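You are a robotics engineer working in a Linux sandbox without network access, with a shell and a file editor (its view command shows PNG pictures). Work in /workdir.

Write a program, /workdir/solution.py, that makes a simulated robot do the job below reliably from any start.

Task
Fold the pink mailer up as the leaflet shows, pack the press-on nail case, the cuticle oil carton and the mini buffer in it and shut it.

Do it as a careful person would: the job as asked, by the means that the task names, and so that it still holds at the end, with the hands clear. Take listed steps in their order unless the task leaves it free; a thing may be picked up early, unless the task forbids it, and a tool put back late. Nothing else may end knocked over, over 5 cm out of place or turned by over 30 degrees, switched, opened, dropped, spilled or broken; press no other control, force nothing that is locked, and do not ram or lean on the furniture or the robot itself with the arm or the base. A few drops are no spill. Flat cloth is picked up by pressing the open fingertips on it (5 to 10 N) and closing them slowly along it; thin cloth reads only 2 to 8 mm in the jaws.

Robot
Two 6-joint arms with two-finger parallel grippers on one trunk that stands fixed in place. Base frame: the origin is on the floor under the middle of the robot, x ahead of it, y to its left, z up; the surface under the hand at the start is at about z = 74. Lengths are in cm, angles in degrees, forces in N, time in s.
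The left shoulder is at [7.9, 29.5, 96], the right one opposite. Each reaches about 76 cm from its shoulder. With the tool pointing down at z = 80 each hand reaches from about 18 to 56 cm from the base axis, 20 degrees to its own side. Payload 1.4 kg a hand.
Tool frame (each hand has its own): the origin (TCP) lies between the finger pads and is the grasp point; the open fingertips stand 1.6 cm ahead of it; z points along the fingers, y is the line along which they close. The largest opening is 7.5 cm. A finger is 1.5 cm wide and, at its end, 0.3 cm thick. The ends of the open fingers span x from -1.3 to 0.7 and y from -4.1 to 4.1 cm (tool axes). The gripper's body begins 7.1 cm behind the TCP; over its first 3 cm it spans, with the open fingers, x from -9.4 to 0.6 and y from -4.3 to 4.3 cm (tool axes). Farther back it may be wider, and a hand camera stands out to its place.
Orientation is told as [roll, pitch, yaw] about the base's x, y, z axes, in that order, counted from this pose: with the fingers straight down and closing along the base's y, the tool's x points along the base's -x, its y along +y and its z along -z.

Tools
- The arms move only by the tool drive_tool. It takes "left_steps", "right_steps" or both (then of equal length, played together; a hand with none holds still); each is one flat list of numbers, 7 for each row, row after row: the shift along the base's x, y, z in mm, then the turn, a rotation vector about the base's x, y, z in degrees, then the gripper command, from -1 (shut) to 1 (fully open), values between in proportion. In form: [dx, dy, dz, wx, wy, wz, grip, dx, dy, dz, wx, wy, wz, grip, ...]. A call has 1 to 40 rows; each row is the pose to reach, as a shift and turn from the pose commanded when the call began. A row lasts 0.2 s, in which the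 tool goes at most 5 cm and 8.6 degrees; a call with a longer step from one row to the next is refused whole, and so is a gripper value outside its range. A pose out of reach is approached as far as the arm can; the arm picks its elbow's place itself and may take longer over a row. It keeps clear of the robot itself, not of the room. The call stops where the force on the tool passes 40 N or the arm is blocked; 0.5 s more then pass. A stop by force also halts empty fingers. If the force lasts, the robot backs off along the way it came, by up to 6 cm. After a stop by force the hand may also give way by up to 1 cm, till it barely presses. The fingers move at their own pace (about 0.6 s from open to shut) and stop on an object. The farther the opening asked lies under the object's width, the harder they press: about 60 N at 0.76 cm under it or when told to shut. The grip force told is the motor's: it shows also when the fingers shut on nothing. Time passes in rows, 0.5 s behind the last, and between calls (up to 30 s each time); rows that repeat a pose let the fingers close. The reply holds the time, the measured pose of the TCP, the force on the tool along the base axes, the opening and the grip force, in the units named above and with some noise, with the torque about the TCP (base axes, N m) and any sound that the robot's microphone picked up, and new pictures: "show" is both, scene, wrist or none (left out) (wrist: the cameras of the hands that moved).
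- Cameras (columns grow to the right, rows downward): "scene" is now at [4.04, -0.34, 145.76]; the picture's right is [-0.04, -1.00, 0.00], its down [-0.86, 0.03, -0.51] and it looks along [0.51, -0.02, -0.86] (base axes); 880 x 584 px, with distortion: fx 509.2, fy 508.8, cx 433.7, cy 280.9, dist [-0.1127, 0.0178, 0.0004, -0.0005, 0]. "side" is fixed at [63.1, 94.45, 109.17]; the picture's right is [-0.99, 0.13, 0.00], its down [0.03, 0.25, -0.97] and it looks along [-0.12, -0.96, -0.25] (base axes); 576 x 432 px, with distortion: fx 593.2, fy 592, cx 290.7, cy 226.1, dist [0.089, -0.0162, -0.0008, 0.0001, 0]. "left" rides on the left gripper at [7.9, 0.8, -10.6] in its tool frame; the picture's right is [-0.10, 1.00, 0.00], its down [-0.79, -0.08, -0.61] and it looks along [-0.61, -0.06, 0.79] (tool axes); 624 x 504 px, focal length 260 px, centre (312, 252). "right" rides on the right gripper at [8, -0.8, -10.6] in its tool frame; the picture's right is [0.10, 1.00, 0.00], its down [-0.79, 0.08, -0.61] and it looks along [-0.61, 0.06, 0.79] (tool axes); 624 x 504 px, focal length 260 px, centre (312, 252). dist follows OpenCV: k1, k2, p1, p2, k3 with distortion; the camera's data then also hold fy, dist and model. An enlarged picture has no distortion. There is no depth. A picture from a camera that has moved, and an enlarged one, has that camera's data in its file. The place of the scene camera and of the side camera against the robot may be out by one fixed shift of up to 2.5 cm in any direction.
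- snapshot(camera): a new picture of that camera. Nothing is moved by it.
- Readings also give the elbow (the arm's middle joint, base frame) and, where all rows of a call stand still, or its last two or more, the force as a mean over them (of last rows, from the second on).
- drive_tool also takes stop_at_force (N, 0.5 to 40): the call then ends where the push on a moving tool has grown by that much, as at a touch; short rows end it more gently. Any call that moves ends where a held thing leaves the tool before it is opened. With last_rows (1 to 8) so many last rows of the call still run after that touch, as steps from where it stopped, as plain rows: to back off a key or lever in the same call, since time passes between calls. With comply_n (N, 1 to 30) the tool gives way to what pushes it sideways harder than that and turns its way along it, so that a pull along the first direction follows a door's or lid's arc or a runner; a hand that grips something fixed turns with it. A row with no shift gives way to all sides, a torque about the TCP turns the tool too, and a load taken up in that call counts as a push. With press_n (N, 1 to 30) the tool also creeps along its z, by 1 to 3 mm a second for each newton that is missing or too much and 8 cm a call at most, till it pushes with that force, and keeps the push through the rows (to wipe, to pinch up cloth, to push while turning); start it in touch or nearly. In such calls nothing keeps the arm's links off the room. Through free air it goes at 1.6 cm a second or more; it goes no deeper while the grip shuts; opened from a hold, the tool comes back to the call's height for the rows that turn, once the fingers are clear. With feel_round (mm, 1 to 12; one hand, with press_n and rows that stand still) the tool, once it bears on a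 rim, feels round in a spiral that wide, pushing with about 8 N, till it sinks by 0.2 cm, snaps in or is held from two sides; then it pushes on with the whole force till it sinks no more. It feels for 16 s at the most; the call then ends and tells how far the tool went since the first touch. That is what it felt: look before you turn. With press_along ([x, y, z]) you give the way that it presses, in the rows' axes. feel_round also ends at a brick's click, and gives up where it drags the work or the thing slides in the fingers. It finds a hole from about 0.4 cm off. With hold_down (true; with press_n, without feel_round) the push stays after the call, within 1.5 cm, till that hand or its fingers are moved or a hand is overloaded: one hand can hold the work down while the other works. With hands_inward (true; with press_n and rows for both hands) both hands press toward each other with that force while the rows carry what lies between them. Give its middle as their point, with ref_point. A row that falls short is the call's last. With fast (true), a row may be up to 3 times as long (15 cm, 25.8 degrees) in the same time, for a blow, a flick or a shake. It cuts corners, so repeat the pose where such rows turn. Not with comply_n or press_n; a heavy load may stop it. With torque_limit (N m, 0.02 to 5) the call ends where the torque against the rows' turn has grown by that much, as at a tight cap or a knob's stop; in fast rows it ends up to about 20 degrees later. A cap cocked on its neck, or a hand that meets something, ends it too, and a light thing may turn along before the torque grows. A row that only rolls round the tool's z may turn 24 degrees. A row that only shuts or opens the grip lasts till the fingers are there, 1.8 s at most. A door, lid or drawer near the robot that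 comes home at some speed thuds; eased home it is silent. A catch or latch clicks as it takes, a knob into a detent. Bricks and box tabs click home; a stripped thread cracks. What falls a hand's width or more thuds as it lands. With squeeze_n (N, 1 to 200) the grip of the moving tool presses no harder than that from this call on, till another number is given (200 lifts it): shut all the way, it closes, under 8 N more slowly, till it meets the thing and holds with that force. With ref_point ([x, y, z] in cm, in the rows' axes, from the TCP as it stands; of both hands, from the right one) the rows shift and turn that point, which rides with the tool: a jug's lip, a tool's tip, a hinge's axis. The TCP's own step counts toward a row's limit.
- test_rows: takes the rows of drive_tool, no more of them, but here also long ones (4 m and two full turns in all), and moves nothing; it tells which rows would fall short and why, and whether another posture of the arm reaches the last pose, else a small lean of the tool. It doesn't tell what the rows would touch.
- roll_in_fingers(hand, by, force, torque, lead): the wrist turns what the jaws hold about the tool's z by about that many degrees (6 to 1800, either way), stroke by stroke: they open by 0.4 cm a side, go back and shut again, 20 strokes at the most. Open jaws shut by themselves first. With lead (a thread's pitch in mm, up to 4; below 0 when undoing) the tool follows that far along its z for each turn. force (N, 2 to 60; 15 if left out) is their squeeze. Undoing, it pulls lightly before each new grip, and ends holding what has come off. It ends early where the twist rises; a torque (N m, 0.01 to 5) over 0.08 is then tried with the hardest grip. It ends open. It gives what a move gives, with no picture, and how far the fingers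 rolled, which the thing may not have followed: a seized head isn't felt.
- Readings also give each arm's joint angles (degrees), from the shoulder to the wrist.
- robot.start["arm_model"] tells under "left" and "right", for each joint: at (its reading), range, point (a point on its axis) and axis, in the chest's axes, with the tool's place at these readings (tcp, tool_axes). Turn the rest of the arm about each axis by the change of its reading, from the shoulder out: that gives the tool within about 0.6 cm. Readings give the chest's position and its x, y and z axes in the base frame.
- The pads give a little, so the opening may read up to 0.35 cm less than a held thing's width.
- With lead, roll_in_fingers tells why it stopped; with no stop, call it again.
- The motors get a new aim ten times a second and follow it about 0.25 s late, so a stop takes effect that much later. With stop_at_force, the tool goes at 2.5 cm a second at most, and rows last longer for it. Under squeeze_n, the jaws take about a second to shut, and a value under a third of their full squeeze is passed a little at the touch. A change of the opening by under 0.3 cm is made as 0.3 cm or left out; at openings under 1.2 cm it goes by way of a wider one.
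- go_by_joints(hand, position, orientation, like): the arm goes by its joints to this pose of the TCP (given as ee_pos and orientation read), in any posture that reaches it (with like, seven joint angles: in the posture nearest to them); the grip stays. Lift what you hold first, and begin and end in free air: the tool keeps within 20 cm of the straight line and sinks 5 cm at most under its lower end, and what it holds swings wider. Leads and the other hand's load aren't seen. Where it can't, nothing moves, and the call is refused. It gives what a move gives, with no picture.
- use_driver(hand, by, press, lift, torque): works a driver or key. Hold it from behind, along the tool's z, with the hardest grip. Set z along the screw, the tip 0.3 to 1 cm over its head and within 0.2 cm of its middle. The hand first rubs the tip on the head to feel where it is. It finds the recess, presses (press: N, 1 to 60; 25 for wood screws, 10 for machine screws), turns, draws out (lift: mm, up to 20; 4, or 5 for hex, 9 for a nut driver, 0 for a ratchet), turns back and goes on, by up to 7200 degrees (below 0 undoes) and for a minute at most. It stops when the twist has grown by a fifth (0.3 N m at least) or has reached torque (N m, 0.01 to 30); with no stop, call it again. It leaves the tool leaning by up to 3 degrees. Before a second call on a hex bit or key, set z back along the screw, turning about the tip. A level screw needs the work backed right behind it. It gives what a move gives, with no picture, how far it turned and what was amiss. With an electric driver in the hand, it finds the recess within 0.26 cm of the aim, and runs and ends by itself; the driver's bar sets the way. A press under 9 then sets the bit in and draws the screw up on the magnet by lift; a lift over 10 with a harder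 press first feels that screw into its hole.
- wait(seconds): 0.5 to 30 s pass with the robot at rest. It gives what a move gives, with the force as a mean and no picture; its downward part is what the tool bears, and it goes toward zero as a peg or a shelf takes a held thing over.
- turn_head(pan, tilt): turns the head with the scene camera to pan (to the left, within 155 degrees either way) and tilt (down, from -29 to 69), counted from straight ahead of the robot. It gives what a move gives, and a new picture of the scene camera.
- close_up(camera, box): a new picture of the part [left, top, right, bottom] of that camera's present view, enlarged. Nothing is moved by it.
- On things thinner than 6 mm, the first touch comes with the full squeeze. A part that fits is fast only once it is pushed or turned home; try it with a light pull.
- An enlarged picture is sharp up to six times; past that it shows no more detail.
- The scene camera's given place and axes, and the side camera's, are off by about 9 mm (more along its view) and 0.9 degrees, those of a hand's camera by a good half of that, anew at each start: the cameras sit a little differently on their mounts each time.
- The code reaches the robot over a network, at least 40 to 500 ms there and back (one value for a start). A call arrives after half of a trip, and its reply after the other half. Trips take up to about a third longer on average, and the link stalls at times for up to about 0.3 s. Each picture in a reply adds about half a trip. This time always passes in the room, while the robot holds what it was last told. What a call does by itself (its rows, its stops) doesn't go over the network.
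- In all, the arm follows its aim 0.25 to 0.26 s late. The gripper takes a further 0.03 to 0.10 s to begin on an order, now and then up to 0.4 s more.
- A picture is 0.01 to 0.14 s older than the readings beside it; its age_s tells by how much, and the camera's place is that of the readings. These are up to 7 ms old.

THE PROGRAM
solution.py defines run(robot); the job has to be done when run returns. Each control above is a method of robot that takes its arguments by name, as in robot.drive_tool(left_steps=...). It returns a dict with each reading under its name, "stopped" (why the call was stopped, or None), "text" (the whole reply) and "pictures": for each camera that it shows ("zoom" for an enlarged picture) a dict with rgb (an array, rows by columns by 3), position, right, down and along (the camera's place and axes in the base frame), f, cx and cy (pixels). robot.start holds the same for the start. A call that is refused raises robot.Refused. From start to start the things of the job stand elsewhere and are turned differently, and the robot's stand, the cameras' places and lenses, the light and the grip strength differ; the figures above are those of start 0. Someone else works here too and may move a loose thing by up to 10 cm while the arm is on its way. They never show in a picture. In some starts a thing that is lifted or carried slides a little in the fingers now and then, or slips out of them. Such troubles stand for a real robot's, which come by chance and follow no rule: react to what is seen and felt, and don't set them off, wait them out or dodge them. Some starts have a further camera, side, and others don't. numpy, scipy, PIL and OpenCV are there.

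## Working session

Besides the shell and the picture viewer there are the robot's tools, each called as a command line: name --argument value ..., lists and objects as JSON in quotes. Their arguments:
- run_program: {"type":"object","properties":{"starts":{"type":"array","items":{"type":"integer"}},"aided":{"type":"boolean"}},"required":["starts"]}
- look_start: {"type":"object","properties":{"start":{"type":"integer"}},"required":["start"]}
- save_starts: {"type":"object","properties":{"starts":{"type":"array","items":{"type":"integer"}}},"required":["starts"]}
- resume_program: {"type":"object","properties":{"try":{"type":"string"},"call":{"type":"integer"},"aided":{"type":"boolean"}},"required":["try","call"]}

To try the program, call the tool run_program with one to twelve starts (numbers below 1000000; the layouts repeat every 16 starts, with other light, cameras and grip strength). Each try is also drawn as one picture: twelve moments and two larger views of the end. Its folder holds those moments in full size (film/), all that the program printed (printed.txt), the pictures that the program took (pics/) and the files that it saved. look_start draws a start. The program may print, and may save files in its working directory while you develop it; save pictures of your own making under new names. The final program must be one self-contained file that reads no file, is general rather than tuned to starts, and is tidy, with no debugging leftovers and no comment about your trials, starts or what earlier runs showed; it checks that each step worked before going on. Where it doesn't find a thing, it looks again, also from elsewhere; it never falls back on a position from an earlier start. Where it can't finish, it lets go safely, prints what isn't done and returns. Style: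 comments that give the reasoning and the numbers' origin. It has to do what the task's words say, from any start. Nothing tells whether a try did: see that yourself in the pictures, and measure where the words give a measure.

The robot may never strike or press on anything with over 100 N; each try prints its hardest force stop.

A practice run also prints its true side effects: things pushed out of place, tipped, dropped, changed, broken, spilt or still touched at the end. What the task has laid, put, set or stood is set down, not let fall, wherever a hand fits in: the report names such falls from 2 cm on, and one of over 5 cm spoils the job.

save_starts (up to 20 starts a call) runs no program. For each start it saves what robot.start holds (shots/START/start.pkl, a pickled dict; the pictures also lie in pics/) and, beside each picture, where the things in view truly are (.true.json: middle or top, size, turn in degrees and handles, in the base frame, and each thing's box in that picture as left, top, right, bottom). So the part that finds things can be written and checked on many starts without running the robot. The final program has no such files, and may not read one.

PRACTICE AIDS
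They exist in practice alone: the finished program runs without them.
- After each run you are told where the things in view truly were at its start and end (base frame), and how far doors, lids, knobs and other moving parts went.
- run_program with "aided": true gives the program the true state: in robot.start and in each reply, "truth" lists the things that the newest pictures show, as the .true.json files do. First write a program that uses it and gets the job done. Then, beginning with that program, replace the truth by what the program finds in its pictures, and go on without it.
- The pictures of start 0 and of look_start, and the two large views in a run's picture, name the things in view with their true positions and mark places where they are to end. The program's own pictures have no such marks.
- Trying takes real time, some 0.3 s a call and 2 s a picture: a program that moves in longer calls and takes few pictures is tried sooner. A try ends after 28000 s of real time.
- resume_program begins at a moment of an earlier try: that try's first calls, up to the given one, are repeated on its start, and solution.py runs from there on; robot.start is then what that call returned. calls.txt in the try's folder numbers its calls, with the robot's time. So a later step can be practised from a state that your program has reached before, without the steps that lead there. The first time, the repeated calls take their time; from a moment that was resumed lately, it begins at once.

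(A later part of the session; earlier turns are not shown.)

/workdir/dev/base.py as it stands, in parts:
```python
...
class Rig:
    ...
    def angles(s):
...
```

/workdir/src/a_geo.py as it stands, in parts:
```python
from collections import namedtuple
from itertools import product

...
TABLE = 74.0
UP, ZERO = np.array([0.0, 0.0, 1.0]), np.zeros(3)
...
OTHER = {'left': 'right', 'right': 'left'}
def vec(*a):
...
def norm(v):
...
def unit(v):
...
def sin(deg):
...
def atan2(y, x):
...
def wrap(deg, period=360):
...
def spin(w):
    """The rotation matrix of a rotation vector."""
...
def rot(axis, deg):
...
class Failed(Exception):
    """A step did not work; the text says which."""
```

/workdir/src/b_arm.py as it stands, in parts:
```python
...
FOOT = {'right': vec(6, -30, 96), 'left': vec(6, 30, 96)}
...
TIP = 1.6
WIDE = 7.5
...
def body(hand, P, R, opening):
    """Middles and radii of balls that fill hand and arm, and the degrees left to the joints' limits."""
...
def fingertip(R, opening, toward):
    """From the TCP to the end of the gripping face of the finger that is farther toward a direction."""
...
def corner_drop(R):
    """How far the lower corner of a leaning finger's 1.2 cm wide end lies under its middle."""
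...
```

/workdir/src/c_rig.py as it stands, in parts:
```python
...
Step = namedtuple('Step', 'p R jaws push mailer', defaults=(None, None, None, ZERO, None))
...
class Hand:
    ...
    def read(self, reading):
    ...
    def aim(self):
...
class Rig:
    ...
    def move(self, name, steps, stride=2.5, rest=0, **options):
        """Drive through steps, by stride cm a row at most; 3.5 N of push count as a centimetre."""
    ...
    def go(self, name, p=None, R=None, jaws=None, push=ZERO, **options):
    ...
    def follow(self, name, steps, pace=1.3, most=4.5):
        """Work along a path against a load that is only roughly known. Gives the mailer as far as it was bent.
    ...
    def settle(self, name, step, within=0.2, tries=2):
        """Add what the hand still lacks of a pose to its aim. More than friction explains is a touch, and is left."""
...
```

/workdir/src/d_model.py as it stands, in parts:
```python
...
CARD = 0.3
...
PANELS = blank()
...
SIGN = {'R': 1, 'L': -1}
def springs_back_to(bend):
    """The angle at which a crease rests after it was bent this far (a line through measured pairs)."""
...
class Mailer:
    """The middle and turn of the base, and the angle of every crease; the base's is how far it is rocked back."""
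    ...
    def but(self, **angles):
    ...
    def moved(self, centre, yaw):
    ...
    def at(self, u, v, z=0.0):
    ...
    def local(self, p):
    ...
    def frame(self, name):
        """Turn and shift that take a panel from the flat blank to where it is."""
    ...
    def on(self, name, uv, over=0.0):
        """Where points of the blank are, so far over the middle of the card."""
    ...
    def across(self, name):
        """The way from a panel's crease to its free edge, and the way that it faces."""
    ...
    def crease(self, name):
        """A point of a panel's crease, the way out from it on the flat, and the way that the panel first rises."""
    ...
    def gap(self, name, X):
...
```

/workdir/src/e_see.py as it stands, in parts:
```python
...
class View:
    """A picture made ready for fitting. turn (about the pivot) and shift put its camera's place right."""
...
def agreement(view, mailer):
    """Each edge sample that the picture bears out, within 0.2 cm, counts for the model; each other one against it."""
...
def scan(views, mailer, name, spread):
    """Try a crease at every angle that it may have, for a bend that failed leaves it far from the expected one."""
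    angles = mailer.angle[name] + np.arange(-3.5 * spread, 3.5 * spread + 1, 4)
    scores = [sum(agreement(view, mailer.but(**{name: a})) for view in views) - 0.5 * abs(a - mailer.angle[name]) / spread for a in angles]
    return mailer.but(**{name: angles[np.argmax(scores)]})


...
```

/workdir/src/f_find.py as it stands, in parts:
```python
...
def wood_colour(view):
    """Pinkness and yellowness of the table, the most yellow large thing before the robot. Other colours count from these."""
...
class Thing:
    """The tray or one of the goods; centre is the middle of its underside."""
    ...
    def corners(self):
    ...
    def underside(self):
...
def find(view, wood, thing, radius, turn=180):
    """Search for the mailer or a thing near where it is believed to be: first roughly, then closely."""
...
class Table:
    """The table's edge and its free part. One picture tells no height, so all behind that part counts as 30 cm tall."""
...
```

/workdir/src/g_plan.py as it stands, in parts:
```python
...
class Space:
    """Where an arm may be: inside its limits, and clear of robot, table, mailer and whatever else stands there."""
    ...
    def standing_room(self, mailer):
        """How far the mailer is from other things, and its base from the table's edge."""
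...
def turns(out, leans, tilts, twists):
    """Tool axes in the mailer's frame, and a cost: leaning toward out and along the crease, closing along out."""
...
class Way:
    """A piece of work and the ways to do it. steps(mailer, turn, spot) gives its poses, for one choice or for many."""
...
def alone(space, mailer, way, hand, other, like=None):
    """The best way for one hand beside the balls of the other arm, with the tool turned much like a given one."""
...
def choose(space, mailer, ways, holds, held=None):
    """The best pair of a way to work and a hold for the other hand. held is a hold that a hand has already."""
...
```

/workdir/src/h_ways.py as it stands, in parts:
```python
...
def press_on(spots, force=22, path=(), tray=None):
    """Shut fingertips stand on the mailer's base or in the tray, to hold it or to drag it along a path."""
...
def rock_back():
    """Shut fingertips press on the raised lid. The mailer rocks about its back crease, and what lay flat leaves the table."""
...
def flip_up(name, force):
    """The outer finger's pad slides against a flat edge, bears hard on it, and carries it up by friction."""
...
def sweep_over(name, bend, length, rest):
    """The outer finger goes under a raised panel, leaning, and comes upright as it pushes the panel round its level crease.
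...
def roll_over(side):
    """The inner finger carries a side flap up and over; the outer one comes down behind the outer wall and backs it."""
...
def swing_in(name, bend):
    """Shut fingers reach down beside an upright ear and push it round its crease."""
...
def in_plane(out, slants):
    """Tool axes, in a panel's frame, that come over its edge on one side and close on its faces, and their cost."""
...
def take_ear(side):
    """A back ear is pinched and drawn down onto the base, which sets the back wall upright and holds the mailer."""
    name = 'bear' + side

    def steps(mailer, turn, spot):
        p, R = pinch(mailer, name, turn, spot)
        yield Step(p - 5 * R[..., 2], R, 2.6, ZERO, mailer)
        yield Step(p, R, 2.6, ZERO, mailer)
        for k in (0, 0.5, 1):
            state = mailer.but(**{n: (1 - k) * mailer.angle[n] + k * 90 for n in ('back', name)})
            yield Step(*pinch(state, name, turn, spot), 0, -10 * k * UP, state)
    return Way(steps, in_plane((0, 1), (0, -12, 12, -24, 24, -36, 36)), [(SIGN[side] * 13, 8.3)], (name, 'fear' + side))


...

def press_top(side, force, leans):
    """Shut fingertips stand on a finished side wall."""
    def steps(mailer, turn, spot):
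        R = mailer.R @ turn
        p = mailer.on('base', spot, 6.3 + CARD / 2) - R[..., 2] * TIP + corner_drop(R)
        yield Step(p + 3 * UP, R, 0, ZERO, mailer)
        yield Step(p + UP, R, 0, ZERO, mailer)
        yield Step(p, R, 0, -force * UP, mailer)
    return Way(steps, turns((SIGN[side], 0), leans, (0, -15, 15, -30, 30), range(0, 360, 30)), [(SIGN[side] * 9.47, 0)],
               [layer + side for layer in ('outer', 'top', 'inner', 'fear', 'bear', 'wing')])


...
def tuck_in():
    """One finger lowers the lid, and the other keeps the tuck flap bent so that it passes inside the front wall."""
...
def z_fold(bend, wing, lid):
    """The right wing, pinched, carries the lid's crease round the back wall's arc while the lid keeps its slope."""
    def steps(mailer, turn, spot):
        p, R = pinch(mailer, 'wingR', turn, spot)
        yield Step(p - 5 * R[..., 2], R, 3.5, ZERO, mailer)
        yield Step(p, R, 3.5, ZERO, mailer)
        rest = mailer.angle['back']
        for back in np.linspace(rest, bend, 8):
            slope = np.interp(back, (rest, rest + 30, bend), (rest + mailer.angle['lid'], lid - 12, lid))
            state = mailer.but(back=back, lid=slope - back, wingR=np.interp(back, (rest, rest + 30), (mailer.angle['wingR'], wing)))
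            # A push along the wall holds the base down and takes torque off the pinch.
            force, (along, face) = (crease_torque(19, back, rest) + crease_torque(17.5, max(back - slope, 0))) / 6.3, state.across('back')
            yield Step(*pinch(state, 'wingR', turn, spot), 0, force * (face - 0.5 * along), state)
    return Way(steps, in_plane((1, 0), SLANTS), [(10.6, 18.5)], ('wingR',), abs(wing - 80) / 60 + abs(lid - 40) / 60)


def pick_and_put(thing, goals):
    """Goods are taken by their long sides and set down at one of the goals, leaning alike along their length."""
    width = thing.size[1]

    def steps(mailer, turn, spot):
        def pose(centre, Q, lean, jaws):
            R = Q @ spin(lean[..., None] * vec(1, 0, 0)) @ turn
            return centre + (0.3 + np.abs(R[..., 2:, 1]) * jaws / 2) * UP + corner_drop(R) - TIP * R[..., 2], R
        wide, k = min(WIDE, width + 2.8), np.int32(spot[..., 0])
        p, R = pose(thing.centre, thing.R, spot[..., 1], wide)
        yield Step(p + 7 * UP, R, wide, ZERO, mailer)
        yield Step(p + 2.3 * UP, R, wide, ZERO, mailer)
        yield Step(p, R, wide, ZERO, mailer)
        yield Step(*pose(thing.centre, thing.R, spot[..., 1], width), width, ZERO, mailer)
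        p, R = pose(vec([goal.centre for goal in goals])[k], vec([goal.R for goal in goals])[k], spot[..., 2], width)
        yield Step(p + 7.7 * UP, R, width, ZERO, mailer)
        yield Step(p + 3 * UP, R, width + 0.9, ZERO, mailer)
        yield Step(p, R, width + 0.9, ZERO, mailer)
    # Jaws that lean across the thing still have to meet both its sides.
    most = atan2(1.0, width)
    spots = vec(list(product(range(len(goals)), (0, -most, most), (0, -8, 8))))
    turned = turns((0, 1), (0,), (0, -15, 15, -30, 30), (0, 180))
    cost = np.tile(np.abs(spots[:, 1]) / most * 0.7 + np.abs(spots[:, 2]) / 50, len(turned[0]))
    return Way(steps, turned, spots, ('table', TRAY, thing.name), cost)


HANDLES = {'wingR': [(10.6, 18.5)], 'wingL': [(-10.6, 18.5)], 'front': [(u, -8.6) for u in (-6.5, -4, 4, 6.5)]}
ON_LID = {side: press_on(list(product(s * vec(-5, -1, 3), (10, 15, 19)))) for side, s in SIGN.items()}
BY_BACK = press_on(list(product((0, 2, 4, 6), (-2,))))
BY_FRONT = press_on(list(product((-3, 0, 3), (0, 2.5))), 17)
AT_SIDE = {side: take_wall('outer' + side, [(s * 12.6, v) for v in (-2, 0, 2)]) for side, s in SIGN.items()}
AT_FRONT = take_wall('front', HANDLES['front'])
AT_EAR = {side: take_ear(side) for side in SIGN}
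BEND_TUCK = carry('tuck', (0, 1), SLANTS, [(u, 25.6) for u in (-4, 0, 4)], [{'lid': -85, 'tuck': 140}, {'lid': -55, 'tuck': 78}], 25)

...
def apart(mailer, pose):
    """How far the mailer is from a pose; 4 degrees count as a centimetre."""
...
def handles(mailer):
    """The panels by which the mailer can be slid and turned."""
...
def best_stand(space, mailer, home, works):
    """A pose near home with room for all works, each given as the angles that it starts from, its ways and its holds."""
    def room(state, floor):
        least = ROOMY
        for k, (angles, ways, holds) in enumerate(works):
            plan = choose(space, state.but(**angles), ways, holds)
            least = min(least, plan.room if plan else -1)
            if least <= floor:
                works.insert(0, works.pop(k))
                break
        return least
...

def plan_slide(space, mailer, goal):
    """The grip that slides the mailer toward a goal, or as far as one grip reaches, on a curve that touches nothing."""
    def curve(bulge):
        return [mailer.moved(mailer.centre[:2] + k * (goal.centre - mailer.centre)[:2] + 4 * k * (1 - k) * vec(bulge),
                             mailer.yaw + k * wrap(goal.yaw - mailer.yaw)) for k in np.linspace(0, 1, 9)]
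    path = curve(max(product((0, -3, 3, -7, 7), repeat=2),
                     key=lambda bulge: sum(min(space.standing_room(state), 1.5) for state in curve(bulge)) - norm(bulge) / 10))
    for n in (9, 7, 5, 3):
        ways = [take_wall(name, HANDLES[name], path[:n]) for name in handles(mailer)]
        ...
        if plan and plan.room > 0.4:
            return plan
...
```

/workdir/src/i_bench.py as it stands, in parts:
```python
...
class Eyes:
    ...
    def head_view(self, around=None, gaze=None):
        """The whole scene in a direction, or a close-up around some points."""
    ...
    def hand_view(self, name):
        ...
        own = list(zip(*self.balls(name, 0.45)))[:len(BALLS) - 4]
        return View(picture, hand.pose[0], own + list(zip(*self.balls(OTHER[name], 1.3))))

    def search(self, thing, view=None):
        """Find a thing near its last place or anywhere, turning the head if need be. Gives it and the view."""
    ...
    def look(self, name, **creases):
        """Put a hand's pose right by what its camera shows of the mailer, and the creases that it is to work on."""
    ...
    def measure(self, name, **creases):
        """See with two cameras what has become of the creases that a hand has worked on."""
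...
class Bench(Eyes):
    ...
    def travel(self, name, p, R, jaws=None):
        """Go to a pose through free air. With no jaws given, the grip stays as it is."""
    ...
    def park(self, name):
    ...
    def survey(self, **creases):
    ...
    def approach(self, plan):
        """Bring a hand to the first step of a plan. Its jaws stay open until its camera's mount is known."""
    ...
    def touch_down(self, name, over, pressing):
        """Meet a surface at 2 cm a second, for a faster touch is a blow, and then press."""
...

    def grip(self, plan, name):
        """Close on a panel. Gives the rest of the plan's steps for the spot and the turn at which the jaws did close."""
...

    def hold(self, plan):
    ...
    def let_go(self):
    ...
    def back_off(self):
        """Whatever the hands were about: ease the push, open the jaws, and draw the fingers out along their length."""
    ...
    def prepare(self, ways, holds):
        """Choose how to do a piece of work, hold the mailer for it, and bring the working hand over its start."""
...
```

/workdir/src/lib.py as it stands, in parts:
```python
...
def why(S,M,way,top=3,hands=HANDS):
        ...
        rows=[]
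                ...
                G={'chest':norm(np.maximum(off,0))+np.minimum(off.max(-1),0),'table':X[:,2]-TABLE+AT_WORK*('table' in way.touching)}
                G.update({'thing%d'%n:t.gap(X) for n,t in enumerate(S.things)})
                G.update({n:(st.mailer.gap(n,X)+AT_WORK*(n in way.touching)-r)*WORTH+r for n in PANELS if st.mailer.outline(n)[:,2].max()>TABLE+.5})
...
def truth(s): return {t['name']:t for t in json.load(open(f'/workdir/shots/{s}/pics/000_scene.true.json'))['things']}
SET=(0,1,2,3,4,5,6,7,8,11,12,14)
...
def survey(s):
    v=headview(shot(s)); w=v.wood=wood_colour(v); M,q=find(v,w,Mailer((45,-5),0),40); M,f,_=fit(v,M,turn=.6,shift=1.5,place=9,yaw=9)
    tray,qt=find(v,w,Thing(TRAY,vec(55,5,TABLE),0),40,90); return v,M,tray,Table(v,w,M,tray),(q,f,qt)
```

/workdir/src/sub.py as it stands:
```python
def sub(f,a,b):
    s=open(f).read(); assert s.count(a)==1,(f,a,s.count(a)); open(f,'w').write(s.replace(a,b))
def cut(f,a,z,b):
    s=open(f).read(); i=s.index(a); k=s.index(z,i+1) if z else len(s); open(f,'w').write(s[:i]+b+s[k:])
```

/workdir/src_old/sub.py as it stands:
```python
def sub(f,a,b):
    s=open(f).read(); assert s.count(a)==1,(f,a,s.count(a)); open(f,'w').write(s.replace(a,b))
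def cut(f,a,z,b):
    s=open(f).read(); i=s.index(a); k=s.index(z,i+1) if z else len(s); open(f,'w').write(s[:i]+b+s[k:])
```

```bash
cd /workdir/src; python3 - <<'E'
from sub import *
f='h_ways.py'
cut(f,"def pick_and_put","HANDLES =",'''def pick_and_put(thing, goals=()):
    """Goods are taken by their long sides and set down at one of the goals, each a place and a turn in the mailer."""
    width, wide = thing.size[1], min(WIDE, thing.size[1] + 2.8)

    def steps(mailer, turn, spot):
        def pose(centre, Q, lean, jaws):
            R = Q @ spin(lean[..., None] * vec(1, 0, 0)) @ turn
            return centre + (0.25 + np.abs(R[..., 2:, 1]) * jaws / 2) * UP + corner_drop(R) - TIP * R[..., 2], R
        p, R = pose(thing.centre, thing.R, spot[..., 0], wide)
        yield Step(p + 7 * UP, R, wide, ZERO, mailer)
        yield Step(p + 2.5 * UP, R, wide, ZERO, mailer)
        yield Step(p, R, wide, ZERO, mailer)
        yield Step(*pose(thing.centre, thing.R, spot[..., 0], width), width, ZERO, mailer)
        if goals:
            p, R = pose(mailer.on('base', spot[..., 2:4], CARD / 2), mailer.R @ spin(spot[..., 4:] * UP), spot[..., 1], width)
            yield Step(p + 7.7 * UP, R, width, ZERO, mailer)
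            yield Step(p + 3 * UP, R, width + 0.9, ZERO, mailer)
            yield Step(p, R, width + 0.9, ZERO, mailer)
    # Jaws that lean across the thing still have to meet both its sides: one may be 0.9 cm higher than the other.
    most = atan2(0.9, width)
    spots = vec([(a, b, *goal) for a, b, goal in product((0, -most, most), (0, -8, 8), goals or [()])])
    turned = turns((0, 1), (0,), (0, -15, 15, -30, 30), (0, 180))
    cost = np.tile(np.abs(spots[:, 0]) / most * 0.7 + np.abs(spots[:, 1]) / 50, len(turned[0]))
    return Way(steps, turned, spots, ('table', TRAY, thing.name), cost)


''')
sub(f,"BEND_TUCK =","Z_FOLDS = [z_fold(140, wing, lid) for wing in (95, 80) for lid in (35, 50)]\nBEND_TUCK =")
sub(f,"abs(wing - 80) / 60","abs(wing - 95) / 60")
sub('i_bench.py',"        return View(picture, hand.pose[0], own +","        own += [(hand.pose[0] + hand.pose[1] @ point + UP, 1.8) for point in self.space.loads.get(name, ())]\n        return View(picture, hand.pose[0], own +")
sub('i_bench.py','''    def grip(self''','''    def feel(self, name, level, most):
        """A fingertip that presses on something tells its own height better than the camera does."""
        hand = self.hands[name]
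        p, R = hand.pose
        error = level - (p + fingertip(R, hand.opening, -UP) - corner_drop(R))[2]
        hand.shift = hand.shift + np.clip(error, -most, most) * UP
        return error

    def grip(self''')
E
cat > j_fold.py <<'E'
# ---------------------------------------------------------------- folding

class Folder(Bench):
    """Bending the creases. Each method ends by measuring what it has bent."""

    def bent(self, state, *names):
        """Expect the creases to spring back from the angles that they have in a state."""
        rests = {name: np.sign(state.angle[name]) * springs_back_to(abs(state.angle[name])) for name in names}
        self.mailer = self.mailer.but(**{name: max(rest, self.mailer.angle[name], key=abs) for name, rest in rests.items()})

    def flip(self, name, holds, force):
        plan = self.prepare([flip_up(name, force)], holds)
        rig, hand, out = self.rig, plan.hand, self.mailer.crease(name)[1]
        self.look(hand)
        rig.move(hand, plan.steps(self.mailer)[1:2])
        self.look(hand)
        steps = plan.steps(self.mailer)
        rig.settle(hand, steps[1], tries=1)
        rig.go(OTHER[hand], push=-20 * UP + 0.5 * force * out)
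        rig.move(hand, steps[2:], stride=0.35)
        rig.move(hand, [Step(steps[-1].p + 4 * out), Step(steps[0].p + out + 2 * UP)])
        rig.go(OTHER[hand], push=-20 * UP)
        self.bent(steps[-2].mailer, name)
        self.measure(hand, **{name: 10})

    def beside_edge(self, plan):
        """Stand a finger on the table, or at the height of a raised edge, just outside that edge."""
        steps = plan.steps(self.mailer)
        self.rig.move(plan.hand, [steps[0], Step(steps[1].p + 0.8 * UP)])
        self.rig.move(plan.hand, steps[1:2], stride=0.35)
        if steps[1].push.any():
            self.feel(plan.hand, TABLE, 0.6)
            self.rig.move(plan.hand, [Step(steps[1].p + 0.1 * UP)])
        return steps

    def get_under(self, way, holds):
        """One hand rocks the mailer back, the other puts a finger under a flat panel, and the first holds the base."""
        rig, plan = self.rig, self.plan([way], holds)
        hand, other, start = plan.hand, plan.hold.hand, plan.steps(self.mailer)[2]
        rock = alone(self.space, self.mailer, rock_back(), other, body(hand, start.p, start.R, WIDE)[:2], plan.hold.steps(self.mailer)[0].R)
        self.let_go()
        self.park(hand)
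        self.approach(rock)
        self.look(other, back=5, lid=8)
        self.approach(plan)
        self.look(hand)
        steps, rocking = self.beside_edge(plan), rock.steps(self.mailer)
        rig.move(other, rocking[:1])
        rig.move(other, rocking[1:], stride=0.5)
        rig.settle(other, rocking[-1])
        rig.move(hand, steps[2:3], stride=0.7)
        rig.settle(hand, steps[2])
        rig.move(other, rocking[1::-1], stride=0.7)
        self.hold(plan.hold)
        return plan, steps

    def sweep(self, way, name, holds):
        if self.mailer.angle[name] > 5:
            plan = self.prepare([way], holds)
            self.look(plan.hand, **{name: 5})
            steps = self.beside_edge(plan)
        else:
            plan, steps = self.get_under(way, holds)
        rig, hand = self.rig, plan.hand
        rig.go(OTHER[hand], push=-17 * UP + 4 * self.mailer.crease(name)[1])
        rig.move(hand, steps[2:3], stride=0.35, rest=2)
        reached = rig.follow(hand, steps[2:])
        self.bent(reached, name)
        # Back the way it came, until the panel has stopped following.
        back = [Step(step.p, step.R) for step in steps[-2:1:-1] if self.mailer.angle[name] - 30 < step.mailer.angle[name] <= reached.angle[name]]
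        rig.move(hand, back)
        rig.go(hand, self.hands[hand].aim[0] + 3 * self.mailer.across(name)[0] + 2 * UP)
        rig.go(OTHER[hand], push=-17 * UP)
        self.measure(hand, **{name: 26})

    def back_wall(self):
        plan = self.prepare(Z_FOLDS, [BY_BACK])
        rig, hand = self.rig, plan.hand
        self.look(hand, wingR=6)
        steps = self.grip(plan, 'wingR')
        rig.go(OTHER[hand], push=-21 * UP + 5 * self.mailer.v)
        for step in steps[1:-1]:
            rig.move(hand, [step], stride=0.8)
            self.bent(step.mailer, 'back', 'lid')
        self.bent(rig.follow(hand, steps[-2:]), 'back', 'lid')
        (Q, t), (held, at) = self.mailer.frame('wingR'), steps[-1].mailer.frame('wingR')
        p, R = t + Q @ held.T @ (steps[-1].p - at), Q @ held.T @ steps[-1].R
        rig.move(hand, [steps[-2]._replace(push=ZERO), Step(p, R)], stride=1.5)
        rig.go(hand, jaws=3.5)
        rig.go(hand, p - 6 * R[:, 2])
        rig.go(OTHER[hand], push=-17 * UP)

    def swing(self, name, bend):
        plan = self.prepare([swing_in(name, bend)], [AT_FRONT])
        rig, hand, wall = self.rig, plan.hand, PANELS[name][0]
        self.look(hand, **{name: 6, wall: 4})
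        steps = plan.steps(self.mailer)
        rig.move(hand, steps[:2], stride=1.5)
        reached = rig.follow(hand, steps[1:], pace=1.8, most=2)
        self.bent(reached, name)
        back = [Step(step.p) for step in steps[-2:1:-1] if self.mailer.angle[name] - 30 < step.mailer.angle[name] <= reached.angle[name]]
        rig.move(hand, back, stride=1.5)
        rig.go(hand, self.hands[hand].aim[0] + 5 * UP, stride=1.5)
        self.measure(hand, **{name: 24})

    def tilt_for(self, plan, side):
        """The holding hand tilts the mailer by 8 degrees, so that the other can put its finger under the side flap."""
        rig, step = self.rig, plan.steps(self.mailer)[2]
        (p, R), Q, pivot = self.hands[plan.hold.hand].aim, rot(-SIGN[side] * self.mailer.v, 8), self.mailer.at(-SIGN[side] * 9.82, 0)
        rig.go(plan.hold.hand, pivot + Q @ (p - pivot), Q @ R, push=-5 * UP, stride=1)
        rig.move(plan.hand, [step], stride=0.7)
        rig.settle(plan.hand, step)
        rig.go(plan.hold.hand, p, R, push=-10 * UP, stride=0.7)

    def side_wall(self, side, holds):
        plan = self.prepare([roll_over(side)], holds)
        rig, hand, creases = self.rig, plan.hand, [name + side for name in ('outer', 'top', 'inner')]
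        self.look(hand)
        steps = plan.steps(self.mailer)
        rig.move(hand, steps[:2], stride=1.2)
        if self.mailer.angle[creases[0]] < 10:
            self.tilt_for(plan, side)
        half = max(len(steps) - 5, 2)
        if half > 2:
            self.bent(rig.follow(hand, steps[2:half + 1], pace=2), *creases)
        self.bent(rig.follow(hand, steps[half:-1], pace=2, most=3), *creases)
        rig.move(hand, steps[-1:], stride=0.4)
        rig.settle(hand, steps[-1])
        rig.go(hand, jaws=0, rest=3)
        if self.hands[hand].opening > 2 * CARD:
            self.mailer = self.mailer.but(**dict.fromkeys(creases + ['front', 'back', 'fear' + side, 'bear' + side], 90))
        # Under the full squeeze the inner wall can't slide down into its slots.
        rig.go(hand, squeeze_n=10, rest=2)
        rig.go(hand, push=-14 * UP, stride=1)
        rig.move(hand, steps[-1:], squeeze_n=200, rest=2)
        rig.go(hand, steps[-1].p - 7 * steps[-1].R[:, 2])

    def press_tabs(self, side, force):
        plan = self.prepare([press_top(side, force)], [])
        self.look(plan.hand)
        steps = plan.steps(self.mailer)
        self.rig.move(plan.hand, steps[1:2])
        self.rig.settle(plan.hand, steps[1], within=0.12)
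        self.touch_down(plan.hand, Step(), steps[2]._replace(p=self.hands[plan.hand].aim[0] - UP))
        self.rig.move(plan.hand, steps[1::-1])

    def bend_tuck(self):
        plan = self.prepare([BEND_TUCK], [AT_FRONT])
        rig, hand = self.rig, plan.hand
        self.look(hand, lid=8, tuck=8)
        steps = self.grip(plan, 'tuck')
        self.mailer = self.mailer.but(tuck=max(55, self.mailer.angle['tuck']))
        for step in steps[1:]:
            rig.move(hand, [step], stride=1.2)
        rig.go(hand, jaws=4.5, rest=2)
        rig.go(hand, steps[-1].p - 6 * steps[-1].R[:, 2])
        self.measure(hand, lid=8, tuck=15)

    def hem(self, name):
        plan = self.prepare([hem(name)], [AT_FRONT])
        rig, hand = self.rig, plan.hand
        self.look(hand, **{'lid': 6, name: 6})
        steps = plan.steps(self.mailer)
        rig.move(hand, steps[:2])
        rig.settle(hand, steps[1])
        rig.follow(hand, steps[1:-3], pace=1.5, most=3)
        rig.go(hand, jaws=0, rest=3)
        self.bent(steps[-3].mailer, name)
        # The flap springs up between the fingers and would wedge in jaws that are not wide open.
        rig.move(hand, steps[-2:-1], stride=0.8, rest=2)
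        rig.move(hand, steps[-1:])
        self.measure(hand, **{'lid': 8, name: 12})

    def shut(self):
        plan = self.prepare([tuck_in()], [])
        rig, hand = self.rig, self.hands[plan.hand]
        self.look(hand.name, lid=8, tuck=8)
        steps = plan.steps(self.mailer)
        rig.move(hand.name, steps[:2], stride=1)
        rig.settle(hand.name, steps[1])
        rig.move(hand.name, steps[2:7], stride=0.8)
        rest, self.mailer = self.mailer, steps[6].mailer
        self.look(hand.name, lid=8, tuck=10)
        tuck, slope = self.mailer.angle['tuck'], np.degrees(np.arccos(abs(hand.pose[1][:, 1] @ self.mailer.across('lid')[0])))
        spot = (hand.opening - CARD) * sin(vec(slope, tuck - slope)) / sin(tuck)
        self.mailer = rest.but(lid=42)
        for step in list(plan.way.steps(self.mailer, plan.way.turn[plan.i], spot))[7:]:
            rig.move(hand.name, [step], stride=0.8)
        # The flap only catches behind the front wall under a firm push.
        for force in (15, 26):
            rig.go(hand.name, push=-force * UP, stride=0.8)
        p, R = hand.pose
        rig.move(hand.name, [Step(p, R), Step(p + 11 * UP)], stride=0.7)


E
cat > k_pack.py <<'E'
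# ---------------------------------------------------------------- packing

GOODS = (CASE, CARTON, BUFFER)
# Place and turn in the mailer, or their mirror image. They leave room for the fingers, the tuck flap and the wings.
PLACES = {CASE: (-2.8, 1.9, 0), CARTON: (-2, -2.9, 0), BUFFER: (5.4, 1.3, 90)}
SOFT_GRIP = 6


class Packer(Folder):
    """Moving the goods from the tray into the mailer."""

    tray_home = None

    def find_goods(self):
        """Survey the table, and find each of the goods closely."""
        self.survey()
        view = self.head_view(gaze=self.gaze)
        for name in GOODS:
            thing, view = self.search(Thing(name, self.space.things[TRAY].centre + TRAY_FLOOR * UP, 0), view)
            self.space.things[name] = find(self.head_view(thing.centre + 10 * vec(list(product((-1, 1), (-1, 1), (0,))))), self.wood, thing, 2)[0]

    def is_packed(self, name):
        if name not in self.space.things:
            return False
        u, v, _ = self.mailer.local(self.space.things[name].corners()).T
        return np.abs(u).max() < 9.2 and -5.3 < v.min() and v.max() < 6.6

    def look_at(self, name, thing, radius):
        """Put a hand's pose right by where its camera shows a thing."""
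        hand, view = self.hands[name], self.hand_view(name)
        seen, score = find(view, wood_colour(view), thing, radius, 12)
        if score > 0.2:
            turn = rot(UP, np.clip(thing.yaw - seen.yaw, -8, 8))
            hand.shift, hand.turn = hand.shift + thing.centre - view.pivot - turn @ (seen.centre - view.pivot), turn @ hand.turn
        return score > 0.2

    def drag_tray(self, goal):
        """Fingertips pull the tray by its floor, as nearly from ahead of its middle as they can, so that it keeps its turn."""
        tray = self.space.things[TRAY]
        spots, heading = vec(list(product((-5, -2.5, 0, 2.5, 5), np.arange(-8, 8.1, 4 / 3)))), (unit(goal - tray.centre) @ tray.R)[:2]
        spots = spots[np.argsort(np.abs(spots @ (-heading[1], heading[0])) - 0.3 * spots @ heading)[:22]]
        plan = self.prepare([press_on(spots, 10, [tray.moved(p, tray.yaw) for p in np.linspace(tray.centre, goal, 3)], tray)], [])
        if not self.look_at(plan.hand, tray, 3):
            raise Failed('the tray is not where it was')
        steps = plan.steps(self.mailer)
        self.touch_down(plan.hand, *steps[1:3])
        self.rig.move(plan.hand, steps[3:], stride=1.2)
        self.held = plan
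        self.find_goods()

    def can_pick(self, thing):
        plan = choose(self.space, self.mailer, [pick_and_put(thing)], [])
        return plan and plan.room > 0.8

    def fetch_tray(self, name):
        """Draw the tray no farther than brings one of the goods well within reach."""
        things, table = self.space.things, self.space.table
        tray, thing = things[TRAY], things[name]
        self.tray_home = tray.centre if self.tray_home is None else self.tray_home

        def cost(shift):
            X = np.concatenate([tray.underside() + k * shift for k in (0.5, 1)])
            room = min(table.map.read(table.free, X).min(), table.map.read(table.inside, X).min() + 1, *[self.mailer.gap(panel, X + UP).min() - 5 for panel in PANELS])
            reach = min(norm((thing.centre + shift - foot)[:2]) for foot in FOOT.values())
            return norm(shift) + 4 * max(reach - 49, 0) + 20 * max(1 - room, 0)
        shift = min(vec(list(product(range(-30, 11, 2), range(-20, 21, 2), (0,)))), key=cost)
        if norm(shift) < 2:
            raise Failed(f'no hand gets at the {name}')
        self.drag_tray(tray.centre + shift)

    def goals_for(self, name):
        u, v, yaw = PLACES[name]
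        sides = [np.sign(self.mailer.local(self.space.things[CASE].centre)[0] * PLACES[CASE][0])] if name != CASE else (1, -1)
        return [(side * u, v, yaw + half) for side in sides for half in (0, 180)]

    def pick(self, plan, thing):
        rig, hand, steps = self.rig, self.hands[plan.hand], plan.steps(self.mailer)
        if not self.look_at(hand.name, thing, 3):
            raise Failed(f'the {thing.name} is not where it was')
        rig.move(hand.name, steps[1:2], stride=1.5)
        self.look_at(hand.name, thing, 1.2)
        rig.move(hand.name, steps[1:2])
        rig.settle(hand.name, steps[1])
        rig.move(hand.name, [steps[2]._replace(push=-4 * UP)], stride=0.4)
        if self.feel(hand.name, thing.centre[2], 1.0) < -1.3:
            raise Failed(f'a finger came down on the {thing.name}')
        rig.go(hand.name, steps[3].p)
        rig.go(hand.name, jaws=0, squeeze_n=SOFT_GRIP, rest=4)
        if np.abs(hand.opening - thing.size[1:]).min() > 0.7:
            raise Failed(f'the jaws missed the {thing.name}')
        p, R = hand.pose
        self.space.things.pop(thing.name, None)
        self.space.loads[hand.name] = (thing.underside() - p) @ R
        rig.go(hand.name, p + 2.8 * UP, stride=0.8)

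    def put(self, plan, thing):
        rig, hand, steps = self.rig, self.hands[plan.hand], plan.steps(self.mailer)
        # It stays low until it is beside the mailer, so that it would not fall far.
        beside = self.mailer.at(19 * np.sign(self.mailer.local(hand.pose[0])[0]), -1, steps[5].p[2] - TABLE)
        if self.space.room(hand.name, beside[None], steps[4].R[None], hand.opening, self.mailer)[0] > 1:
            self.travel(hand.name, beside, steps[4].R)
        self.travel(hand.name, steps[4].p, steps[4].R)
        self.look(hand.name)
        rig.go(hand.name, steps[4].p, steps[4].R)
        rig.go(hand.name, steps[5].p, stride=0.8)
        rig.settle(hand.name, steps[5], within=0.15)
        rig.go(hand.name, hand.aim[0] - 3 * UP, push=-2.5 * UP, stride=0.4)
        p, R = hand.pose
        if p[2] > steps[6].p[2] + 2.3:
            raise Failed(f'the {thing.name} caught on a wall')
        rig.go(hand.name, jaws=hand.opening + 1.0, push=-1.5 * UP, rest=2)
        self.space.loads = {}
        rig.go(hand.name, p + 8 * UP, stride=1)

    def pack(self, name):
        if name not in self.space.things:
            self.find_goods()
        if self.is_packed(name):
            return
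        if not self.can_pick(self.space.things[name]) and self.space.things[TRAY].gap(self.space.things[name].centre) < 0:
            self.fetch_tray(name)
        thing = self.space.things[name]
        way = pick_and_put(thing, self.goals_for(name))
        self.stand(FOR_PACKING, [({}, [way], [])])
        plan = self.prepare([way], [])
        self.pick(plan, thing)
        self.put(plan, thing)
        self.find_goods()


E
cat > l_job.py <<'E'
# ---------------------------------------------------------------- the job

# The arms are short and their wrists turn little, so each stage has its own best place and turn for the base (x, y, yaw).
FOR_WINGS, FOR_WALLS, FOR_SIDES, FOR_PACKING, FOR_LID = (33, -10, -90), (36, -12, -135), (38, -14, -90), (37, -9, -90), (37, -7, -158)
EARS = ('fearR', 'fearL', 'bearR', 'bearL')
SIDE_HOLDS = {'L': [AT_EAR['R']], 'R': [AT_SIDE['L']]}


def wall_creases(side):
    return [name + side for name in ('outer', 'top', 'inner')]


def wing_works(side):
    name = 'wing' + side
    return [({name: 0}, [flip_up(name, 10)], [ON_LID[side]]), ({name: 19}, [sweep_over(name, 168, 10.6, 19)], [ON_LID[side]])]


def side_works(side):
    ears = dict.fromkeys(EARS, 85)
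    return [(ears, [roll_over(side)], SIDE_HOLDS[side]), ({**ears, **dict.fromkeys(wall_creases(side), 90)}, [press_top(side, 14)], [])]


FRONT_WORKS = [({'back': 78, 'lid': -55}, ways, holds) for ways, holds in (([sweep_over('front', 150, 19, 0)], [BY_FRONT]), ([rock_back()], []))]


class Job(Packer):
    """The steps of the leaflet. The wings are bent first, because they are the only handles that the flat blank has."""

    def __init__(self, robot):
        super().__init__(robot)
        self.clicks, self.presses = dict.fromkeys(SIGN, 0), dict.fromkeys(SIGN, 0)
        self.flips = dict.fromkeys(SIGN, 0)

    def raise_wing(self, side):
        name = 'wing' + side
        self.stand(FOR_WINGS if handles(self.mailer) else (*FOR_WALLS[:2], self.mailer.yaw), wing_works(side))
        for _ in range(2):
            if self.mailer.angle[name] < 7:
                self.flips[side] += 1
                self.flip(name, [ON_LID[side]], (8, 10, 13, 15)[self.flips[side] % 4])
        if self.mailer.angle[name] >= 7:
            self.sweep(sweep_over(name, 168, 10.6, self.mailer.angle[name]), name, [ON_LID[side]])

    def raise_back(self):
        self.stand(FOR_WALLS, [({}, Z_FOLDS, [BY_BACK])] + FRONT_WORKS)
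        self.back_wall()
        self.survey(back=15, lid=15)

    def raise_front(self):
        self.stand(FOR_WALLS, FRONT_WORKS)
        self.sweep(sweep_over('front', 150, 19, self.mailer.angle['front']), 'front', [BY_FRONT])

    def turn_ear(self, name):
        self.stand(FOR_SIDES, [({}, [swing_in(ear, 150)], [AT_FRONT]) for ear in EARS[EARS.index(name):]])
        self.swing(name, 150)

    def wall_stands(self, side):
        outer, top, inner = (self.mailer.angle[name] for name in wall_creases(side))
        return outer > 78 and top + inner > 160

    def close_side(self, side):
        clicks = self.rig.clicks
        if not self.wall_stands(side):
            self.stand(FOR_SIDES, side_works(side))
            self.side_wall(side, SIDE_HOLDS[side])
        else:
            self.press_tabs(side, 14 + 5 * self.presses[side])
            self.presses[side] += 1
        self.clicks[side] += self.rig.clicks - clicks
        self.survey(**{'outer' + side: 14, 'inner' + side: 14})

    def fold_tuck(self):
        self.stand(FOR_LID, [({}, [BEND_TUCK], [AT_FRONT])] * (self.mailer.angle['tuck'] < 45) + [({'tuck': 55}, [hem('tuck')], [AT_FRONT])])
        if self.mailer.angle['tuck'] < 45:
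            self.bend_tuck()
        if self.mailer.angle['tuck'] >= 45:
            self.hem('tuck')

    def close_lid(self):
        if self.mailer.angle['tuck'] < 76:
            self.fold_tuck()
        self.stand(FOR_LID, [({}, [tuck_in()], [])])
        self.shut()
        self.mailer = self.mailer.but(lid=90, tuck=90)
        self.survey(lid=20, tuck=10)

    def steps(self):
        """Each step: its name, whether it is done, the work, and the creases that are in doubt when the work breaks off."""
        def bent(name, least):
            return lambda: self.mailer.angle[name] > least
        yield 'find the mailer', lambda: self.mailer is not None, self.survey, {}
        for side in SIGN:
            yield 'bend the wings', bent('wing' + side, 78), partial(self.raise_wing, side), {'wing' + side: 26}
        yield 'raise the back wall', bent('back', 62), self.raise_back, {'back': 20, 'lid': 20, 'wingR': 10}
        yield 'raise the front wall', bent('front', 68), self.raise_front, {'front': 26}
        for ear in EARS:
            yield 'turn the ears in', bent(ear, 68), partial(self.turn_ear, ear), {ear: 24}
        for side in 'LR':
            yield ('roll the side walls in', lambda side=side: self.wall_stands(side) and (self.clicks[side] > 1 or self.presses[side] > 1),
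                   partial(self.close_side, side), {'outer' + side: 14, 'inner' + side: 14})
        for name in GOODS:
            yield 'pack the ' + name, partial(self.is_packed, name), partial(self.pack, name), {}
        yield ('put the tray back', lambda: self.tray_home is None or norm(self.space.things[TRAY].centre - self.tray_home) < 2.5,
               lambda: self.drag_tray(self.tray_home), {})
        yield 'fold the tuck flap', bent('tuck', 80), self.fold_tuck, {'lid': 12, 'tuck': 25}
        yield 'shut the lid', bent('lid', 83), self.close_lid, {'lid': 25, 'tuck': 20}

    def recover(self, creases):
        for _ in range(3):
            try:
                self.back_off()
                self.survey(**creases)
                return
            except Failed as trouble:
                print(f'While getting clear: {trouble}.')

    def ensure(self, text, done, work, creases):
        """Work until a step is done; after any trouble, get clear and look at everything again."""
        for _ in range(7):
            if done():
                return True
            try:
                work()
            except Failed as trouble:
                print(f'Trying to {text}: {trouble}.')
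                self.recover(creases)
        return done()

    def do(self):
        steps = list(self.steps())
        for k, step in enumerate(steps):
            if not self.ensure(*step):
                self.recover({})
                print('Not done: ' + ', '.join(dict.fromkeys(text for text, *_ in steps[k:])) + '.')
                return
        print('The mailer is folded, packed and shut.')


def run(robot):
    Job(robot).do()
E
python3 - <<'E'
from sub import *
sub('a_geo.py','from itertools','from functools import partial\nfrom itertools')
sub('h_ways.py','def press_top(side, force, leans):','def press_top(side, force):')
sub('h_ways.py','turns((SIGN[side], 0), leans,','turns((SIGN[side], 0), (0, 15),')
# the two creases of a wall's top bend alike
sub('e_see.py',"    scores = [sum(agreement(view, mailer.but(**{name: a})) for view in views) - 0.5 * abs(a - mailer.angle[name]) / spread for a in angles]\n    return mailer.but(**{name: angles[np.argmax(scores)]})",
"""    low, high = (-90, 92) if name == 'lid' else (-2, 125 if name[:4] in ('wing', 'tuck') else 100)
    # The two creases of a side wall's narrow top bend alike.
    states = [mailer.but(**{name: a, name.replace('inner', 'top'): a}) for a in np.unique(np.clip(angles, low, high))]
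    return max(states, key=lambda state: sum(agreement(view, state) for view in views) - 0.5 * abs(state.angle[name] - mailer.angle[name]) / spread)""")
sub('e_see.py',"np.arange(-3.5 * spread, 3.5 * spread + 1, 4)","4 * np.arange(-spread, spread + 1)")
sub('lib.py','M,f,_=fit','M,f=fit')
sub('lib.py',"enumerate(S.things)","enumerate([S.table,*S.things.values()])")
E
cat > dry.py <<'E'
from lib import *
from multiprocessing import Pool
def dry(s):
    v,M,tray,tab,q=survey(s); m=truth(s)['pink mailer']; v.shift=v.shift+(m['centre']-M.centre)*(1,1,0); tray=tray.moved(tray.centre+(m['centre']-M.centre)*(1,1,0),tray.yaw); M=M.moved(m['centre'],m['yaw'])
    S=Space(); S.table=Table(v,v.wood,M,tray); S.things={TRAY:tray}; out=f'{s}:'; t0=time.time()
    def stand(tag,home,works,**after):
        nonlocal M,out; out+=f' | {tag}'
        for _ in range(4):
            g=best_stand(S,M,home,works)
            if g is M: break
            try: pl=plan_slide(S,M,g)
            except Failed: out+=' NOSLIDE'; M=g; continue
            st=[x.mailer for x in pl.steps(M)]; M=st[-1]; c=min(S.standing_room(x) for x in st[4:])
            out+=f' {pl.hand[0]}({M.centre[0]:.0f},{M.centre[1]:.0f},{M.yaw:.0f})'+(f'HIT{c:.1f}' if c<.3 else '')
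        r=[choose(S,M.but(**a),w,h) for a,w,h in works]; out+=' %.1f'%min(p.room if p else -1 for p in r); M=M.but(**after)
    stand('R',(*FOR_WALLS[:2],M.yaw),wing_works('R'),wingR=93); stand('L',FOR_WINGS,wing_works('L'),wingL=93)
    stand('Z',FOR_WALLS,[({}, Z_FOLDS, [BY_BACK])] + FRONT_WORKS,back=78,lid=-55,front=84)
    stand('E',FOR_SIDES,[({}, [swing_in(ear, 150)], [AT_FRONT]) for ear in EARS],**dict.fromkeys(EARS,84))
    for k in 'LR': stand('S'+k,FOR_SIDES,side_works(k),**dict.fromkeys(wall_creases(k)+['front','back'],90))
    stand('T',FOR_LID,[({}, [BEND_TUCK], [AT_FRONT]),({'tuck': 55}, [hem('tuck')], [AT_FRONT])],tuck=95); stand('C',FOR_LID,[({}, [tuck_in()], [])])
    return out+f' {time.time()-t0:.0f}s'
if __name__=='__main__':
    with Pool(2) as P:
        for o in P.imap(dry,[int(a) for a in sys.argv[1:]] or SET): print(o)
E
OMP_NUM_THREADS=1 python3 dry.py 0 14 1 7
```

```text
0: | R 2.4 | L r(33,-10,-80) 2.5 | Z r(36,-9,-135) 0.9 | E l(38,-14,-100) 1.6 | SL 0.4 | SR 1.1 | T r(37,-7,-168) 1.2 | C 2.5 41s
14: | R 2.5 | L r(27,-16,-80) 2.5 | Z r(39,-12,-155) 1.3 | E r(41,-17,-110) 1.4 | SL 0.4 | SR 1.1 | T r(37,-7,-158) 1.2 | C 2.5 29s
1: | R 0.8 | L r(27,-16,-90) 1.5 | Z r(39,-15,-165) 1.3 | E r(38,-11,-90) 1.3 | SL 0.4 | SR 1.1 | T r(37,-7,-158) 1.2 | C 2.5 30s
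7: | R r(42,-21,-64) -1.0 | L r(33,-22,-70) r(33,-22,-70) r(33,-22,-70) r(33,-22,-70) 0.8 | Z r(39,-18,-155) 1.2 | E r(32,-20,-90) 1.5 | SL 0.2 | SR l(38,-14,-90) 1.1 | T r(37,-10,-158) 1.2 | C 2.5 47s
```

```bash
cd /workdir/src; python3 - <<'E'
from sub import *
f='h_ways.py'
cut(f,"    def room(state, floor):","def plan_slide",'''    def score(state, bonus, floor):
        bonus, room = bonus - 0.035 * apart(state, home), enough
        for k, (angles, ways, holds) in enumerate(works):
            if room + bonus > floor:
                plan = choose(space, state.but(**angles), ways, holds)
                room = min(room, plan.room if plan else -2)
                if room + bonus <= floor:
                    works.insert(0, works.pop(k))
        return room + bonus - 2 * (room < 0.2)
    works, enough = list(works), 1.2
    best = score(mailer, 0.4, -np.inf), mailer
    yaws = home[2] + np.arange(-40, 41, 10) if handles(mailer) else [mailer.yaw]
    states = [mailer.moved(vec(home[:2]) + shift, yaw) for shift in product(range(-12, 13, 3), repeat=2) for yaw in yaws]
    free = (state for state in sorted(states, key=lambda state: apart(state, home)) if space.standing_room(state) > 1)
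    for state in islice(free, 80):
        best = max(best, (score(state, 0, best[0]), state), key=lambda pair: pair[0])
    return best[1]


''')
sub('a_geo.py','import product','import islice, product')
f='l_job.py'
sub(f,'''    def raise_wing(self, side):
        name = 'wing' + side
        self.stand(FOR_WINGS if handles(self.mailer) else (*FOR_WALLS[:2], self.mailer.yaw), wing_works(side))
''','''    def raise_wing(self):
        """The blank can't be turned before it has a handle, so the wing that is nearer to the robot's middle comes first."""
        side = min((side for side in SIGN if self.mailer.angle['wing' + side] <= UPRIGHT_WING),
                   key=lambda side: SIGN[side] * wrap(self.mailer.yaw + 100) - 9 * self.mailer.angle['wing' + side])
        name, (x, y, yaw) = 'wing' + side, FOR_WING[side]
        self.stand((x, y, yaw if handles(self.mailer) else self.mailer.yaw), wing_works(side))
''')
sub(f,"so the wing that is nearer to the robot's middle comes first","so the wing that its turn suits comes first")
sub(f,'''        for side in SIGN:
            yield 'bend the wings', bent('wing' + side, 78), partial(self.raise_wing, side), {'wing' + side: 26}
''','''        for some in (any, all):
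            yield ('bend the wings', lambda some=some: some(self.mailer.angle['wing' + side] > UPRIGHT_WING for side in SIGN),
                   self.raise_wing, {'wingR': 26, 'wingL': 26})
''')
sub(f,"FOR_WINGS, FOR_WALLS, FOR_SIDES, FOR_PACKING, FOR_LID = (33, -10, -90), (36, -12, -135),","FOR_WING = {'R': (36, -12, -135), 'L': (32, -11, -88)}\nFOR_WALLS, FOR_SIDES, FOR_PACKING, FOR_LID = (36, -12, -135),")
sub(f,"EARS = (","UPRIGHT_WING = 78\nEARS = (")
sub('dry.py',"stand('R',(*FOR_WALLS[:2],M.yaw),wing_works('R'),wingR=93); stand('L',FOR_WINGS,wing_works('L'),wingL=93)","a,b='RL' if M.yaw<-100 else 'LR'; stand(a,(*FOR_WING[a][:2],M.yaw),wing_works(a),**{'wing'+a:93}); stand(b,FOR_WING[b],wing_works(b),**{'wing'+b:93})")
E
OMP_NUM_THREADS=1 python3 - <<'E'
from lib import *
v,M,tray,tab,q=survey(3); S=Space(); S.table=tab
M=Mailer((38,-14),-90,wingR=93,wingL=93,back=78,lid=-55,front=84,**dict.fromkeys(EARS,85))
why(S,M,roll_over('L'),2,['left']); why(S,M,AT_EAR['R'],2,['right'])
M=Mailer((36,-12),-135,wingR=93,wingL=93)
for w in (95,80,65):
  for l in (35,50): p=choose(S,M,[z_fold(140,w,l)],[BY_BACK]); print(w,l,p and round(p.room,1))
why(S,M,Z_FOLDS[2],1,['right'])
for a,w,h in FRONT_WORKS: p=choose(S,M.but(**a),w,h); print(p.hand,p.room)
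E
```

```text
   l 6 z [ 0.5  0.5 -0.7] x [ 0.3 -0.9 -0.4] [-22.85   0.  ] topL 1.8@10[-0  1 -5.] outerL 1.8@10[-0  1 -5.] innerL 1.8@10[-0 -1 -5.]
   l 2 z [ 0.5  0.3 -0.8] x [ 0.1 -1.  -0.2] [-22.85   0.  ] wingL 1.1@10[-8 -1 -8.] topL 2.2@10[-0  1 -5.] outerL 2.2@10[-0  1 -5.]
   r 11 z [-0.1  0.4 -0.9] x [ 0.1 -0.9 -0.4] [13.   8.3] wingR 0.4@4[-9  1 -5.] table 2.3@4[ 0 -0  1.] fearR 2.5@4[-0 -1 -5.]
   r 7 z [-0.   0.2 -1. ] x [ 0.1 -1.  -0.2] [13.   8.3] wingR -1.7@4[-9  1 -5.] table 2.4@4[ 0 -0  1.] back 3.0@2[-4 -1 -2.]
95 35 1.5
95 50 1.4
80 35 2.5
80 50 1.9
65 35 1.9
65 50 1.7
   r 1 z [ 0.1  0.  -1. ] x [ 0. -1.  0.] [10.6 18.5] table 1.9@1[0 0 1.] wingR 2.9@8[-3 -1 -4.] chest 4.2@9[  8   0 -12.]
left 0.9471324975014397
right 2.5
```

```bash
cd /workdir/src; python3 - <<'E'
from sub import *
sub('h_ways.py',"in_plane((0, 1), (0, -12, 12, -24, 24, -36, 36)), [(SIGN[side] * 13, 8.3)]","in_plane((0, 1), range(-42, 43, 6)), [(SIGN[side] * u, 8.3) for u in (13, 13.6)]")
E
OMP_NUM_THREADS=1 python3 dry.py
```

```text
0: | R 2.4 | L r(32,-11,-88) 1.5 | Z r(39,-9,-155) 1.3 | E r(38,-14,-100) 1.6 | SL 1.6 | SR 1.1 | T r(37,-7,-168) 1.2 | C 2.5 52s
1: | R r(36,-15,-158) 1.8 | L r(29,-20,-78) 1.2 | Z r(39,-15,-165) 1.3 | E r(38,-11,-90) 1.3 | SL l(38,-14,-90) 1.6 | SR 1.0 | T r(37,-7,-158) 1.2 | C 2.5 38s
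2: | L r(32,-14,-71) 2.5 | R r(36,-12,-135) 2.5 | Z 0.9 | E l(38,-14,-100) 2.1 | SL l(38,-14,-90) 1.6 | SR 1.1 | T r(37,-7,-158) 1.2 | C 2.5 18s
3: | R r(36,-15,-127) 2.5 | L r(32,-11,-88) 1.5 | Z r(39,-12,-155) 1.3 | E r(35,-11,-90)HIT-0.1 1.6 | SL 1.1 | SR 1.1 | T r(37,-7,-158) 1.2 | C 2.5 35s
4: | L r(29,-23,-82) -0.4 | R r(36,-18,-135) 2.2 | Z 0.9 | E r(32,-20,-90) 1.5 | SL l(38,-23,-80) 1.6 | SR 1.1 | T r(37,-10,-168) 1.2 | C 2.5 30s
5: | R l(27,-9,-106) 2.1 | L 1.0 | Z r(30,-12,-125) 0.9 | E l(35,-11,-90) 1.6 | SL 1.1 | SR l(38,-8,-100) 1.0 | T r(37,-7,-168) 1.2 | C 1.3 53s
6: | R r(36,-12,-118) 2.5 | L r(29,-20,-78) 1.2 | Z r(36,-15,-145) 0.9 | E l(38,-14,-100) 2.1 | SL 1.2 | SR 1.1 | T r(37,-7,-158) 1.2 | C 2.5 58s
7: | L r(35,-23,-64) 1.8 | R r(36,-15,-165) 2.5 | Z r(39,-18,-155) 1.2 | E r(32,-20,-90) 1.5 | SL l(38,-23,-90) 1.6 | SR 1.1 | T r(37,-10,-158) 1.2 | C 2.5 30s
8: | R r(27,-12,-107) 2.5 | L r(29,-20,-78) 1.2 | Z r(36,-18,-175) 1.2 | E r(38,-11,-90)HIT-0.8 1.3 | SL l(38,-14,-90) 1.6 | SR l(38,-14,-100) 1.1 | T r(37,-7,-158) 1.2 | C 2.5 44s
11: | R -0.4 | L r(29,-14,-88) 2.3 | Z r(33,-9,-125) 0.8 | E l(38,-14,-100) 1.3 | SL 1.6 | SR l(41,-11,-110) 0.4 | T r(34,-7,-168) 1.2 | C 1.9 50s
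12: | R l(33,-12,-111) 1.5 | L r(32,-11,-88) 1.5 | Z r(39,-9,-155) 1.3 | E r(38,-14,-100) 1.9 | SL 1.6 | SR 1.1 | T r(37,-7,-158) 1.2 | C 2.5 48s
14: | L -1.0 | R 2.5 | Z r(39,-12,-155) 1.3 | E r(41,-17,-110) 1.4 | SL 1.6 | SR 1.1 | T r(37,-7,-158) 1.2 | C 2.5 29s
```

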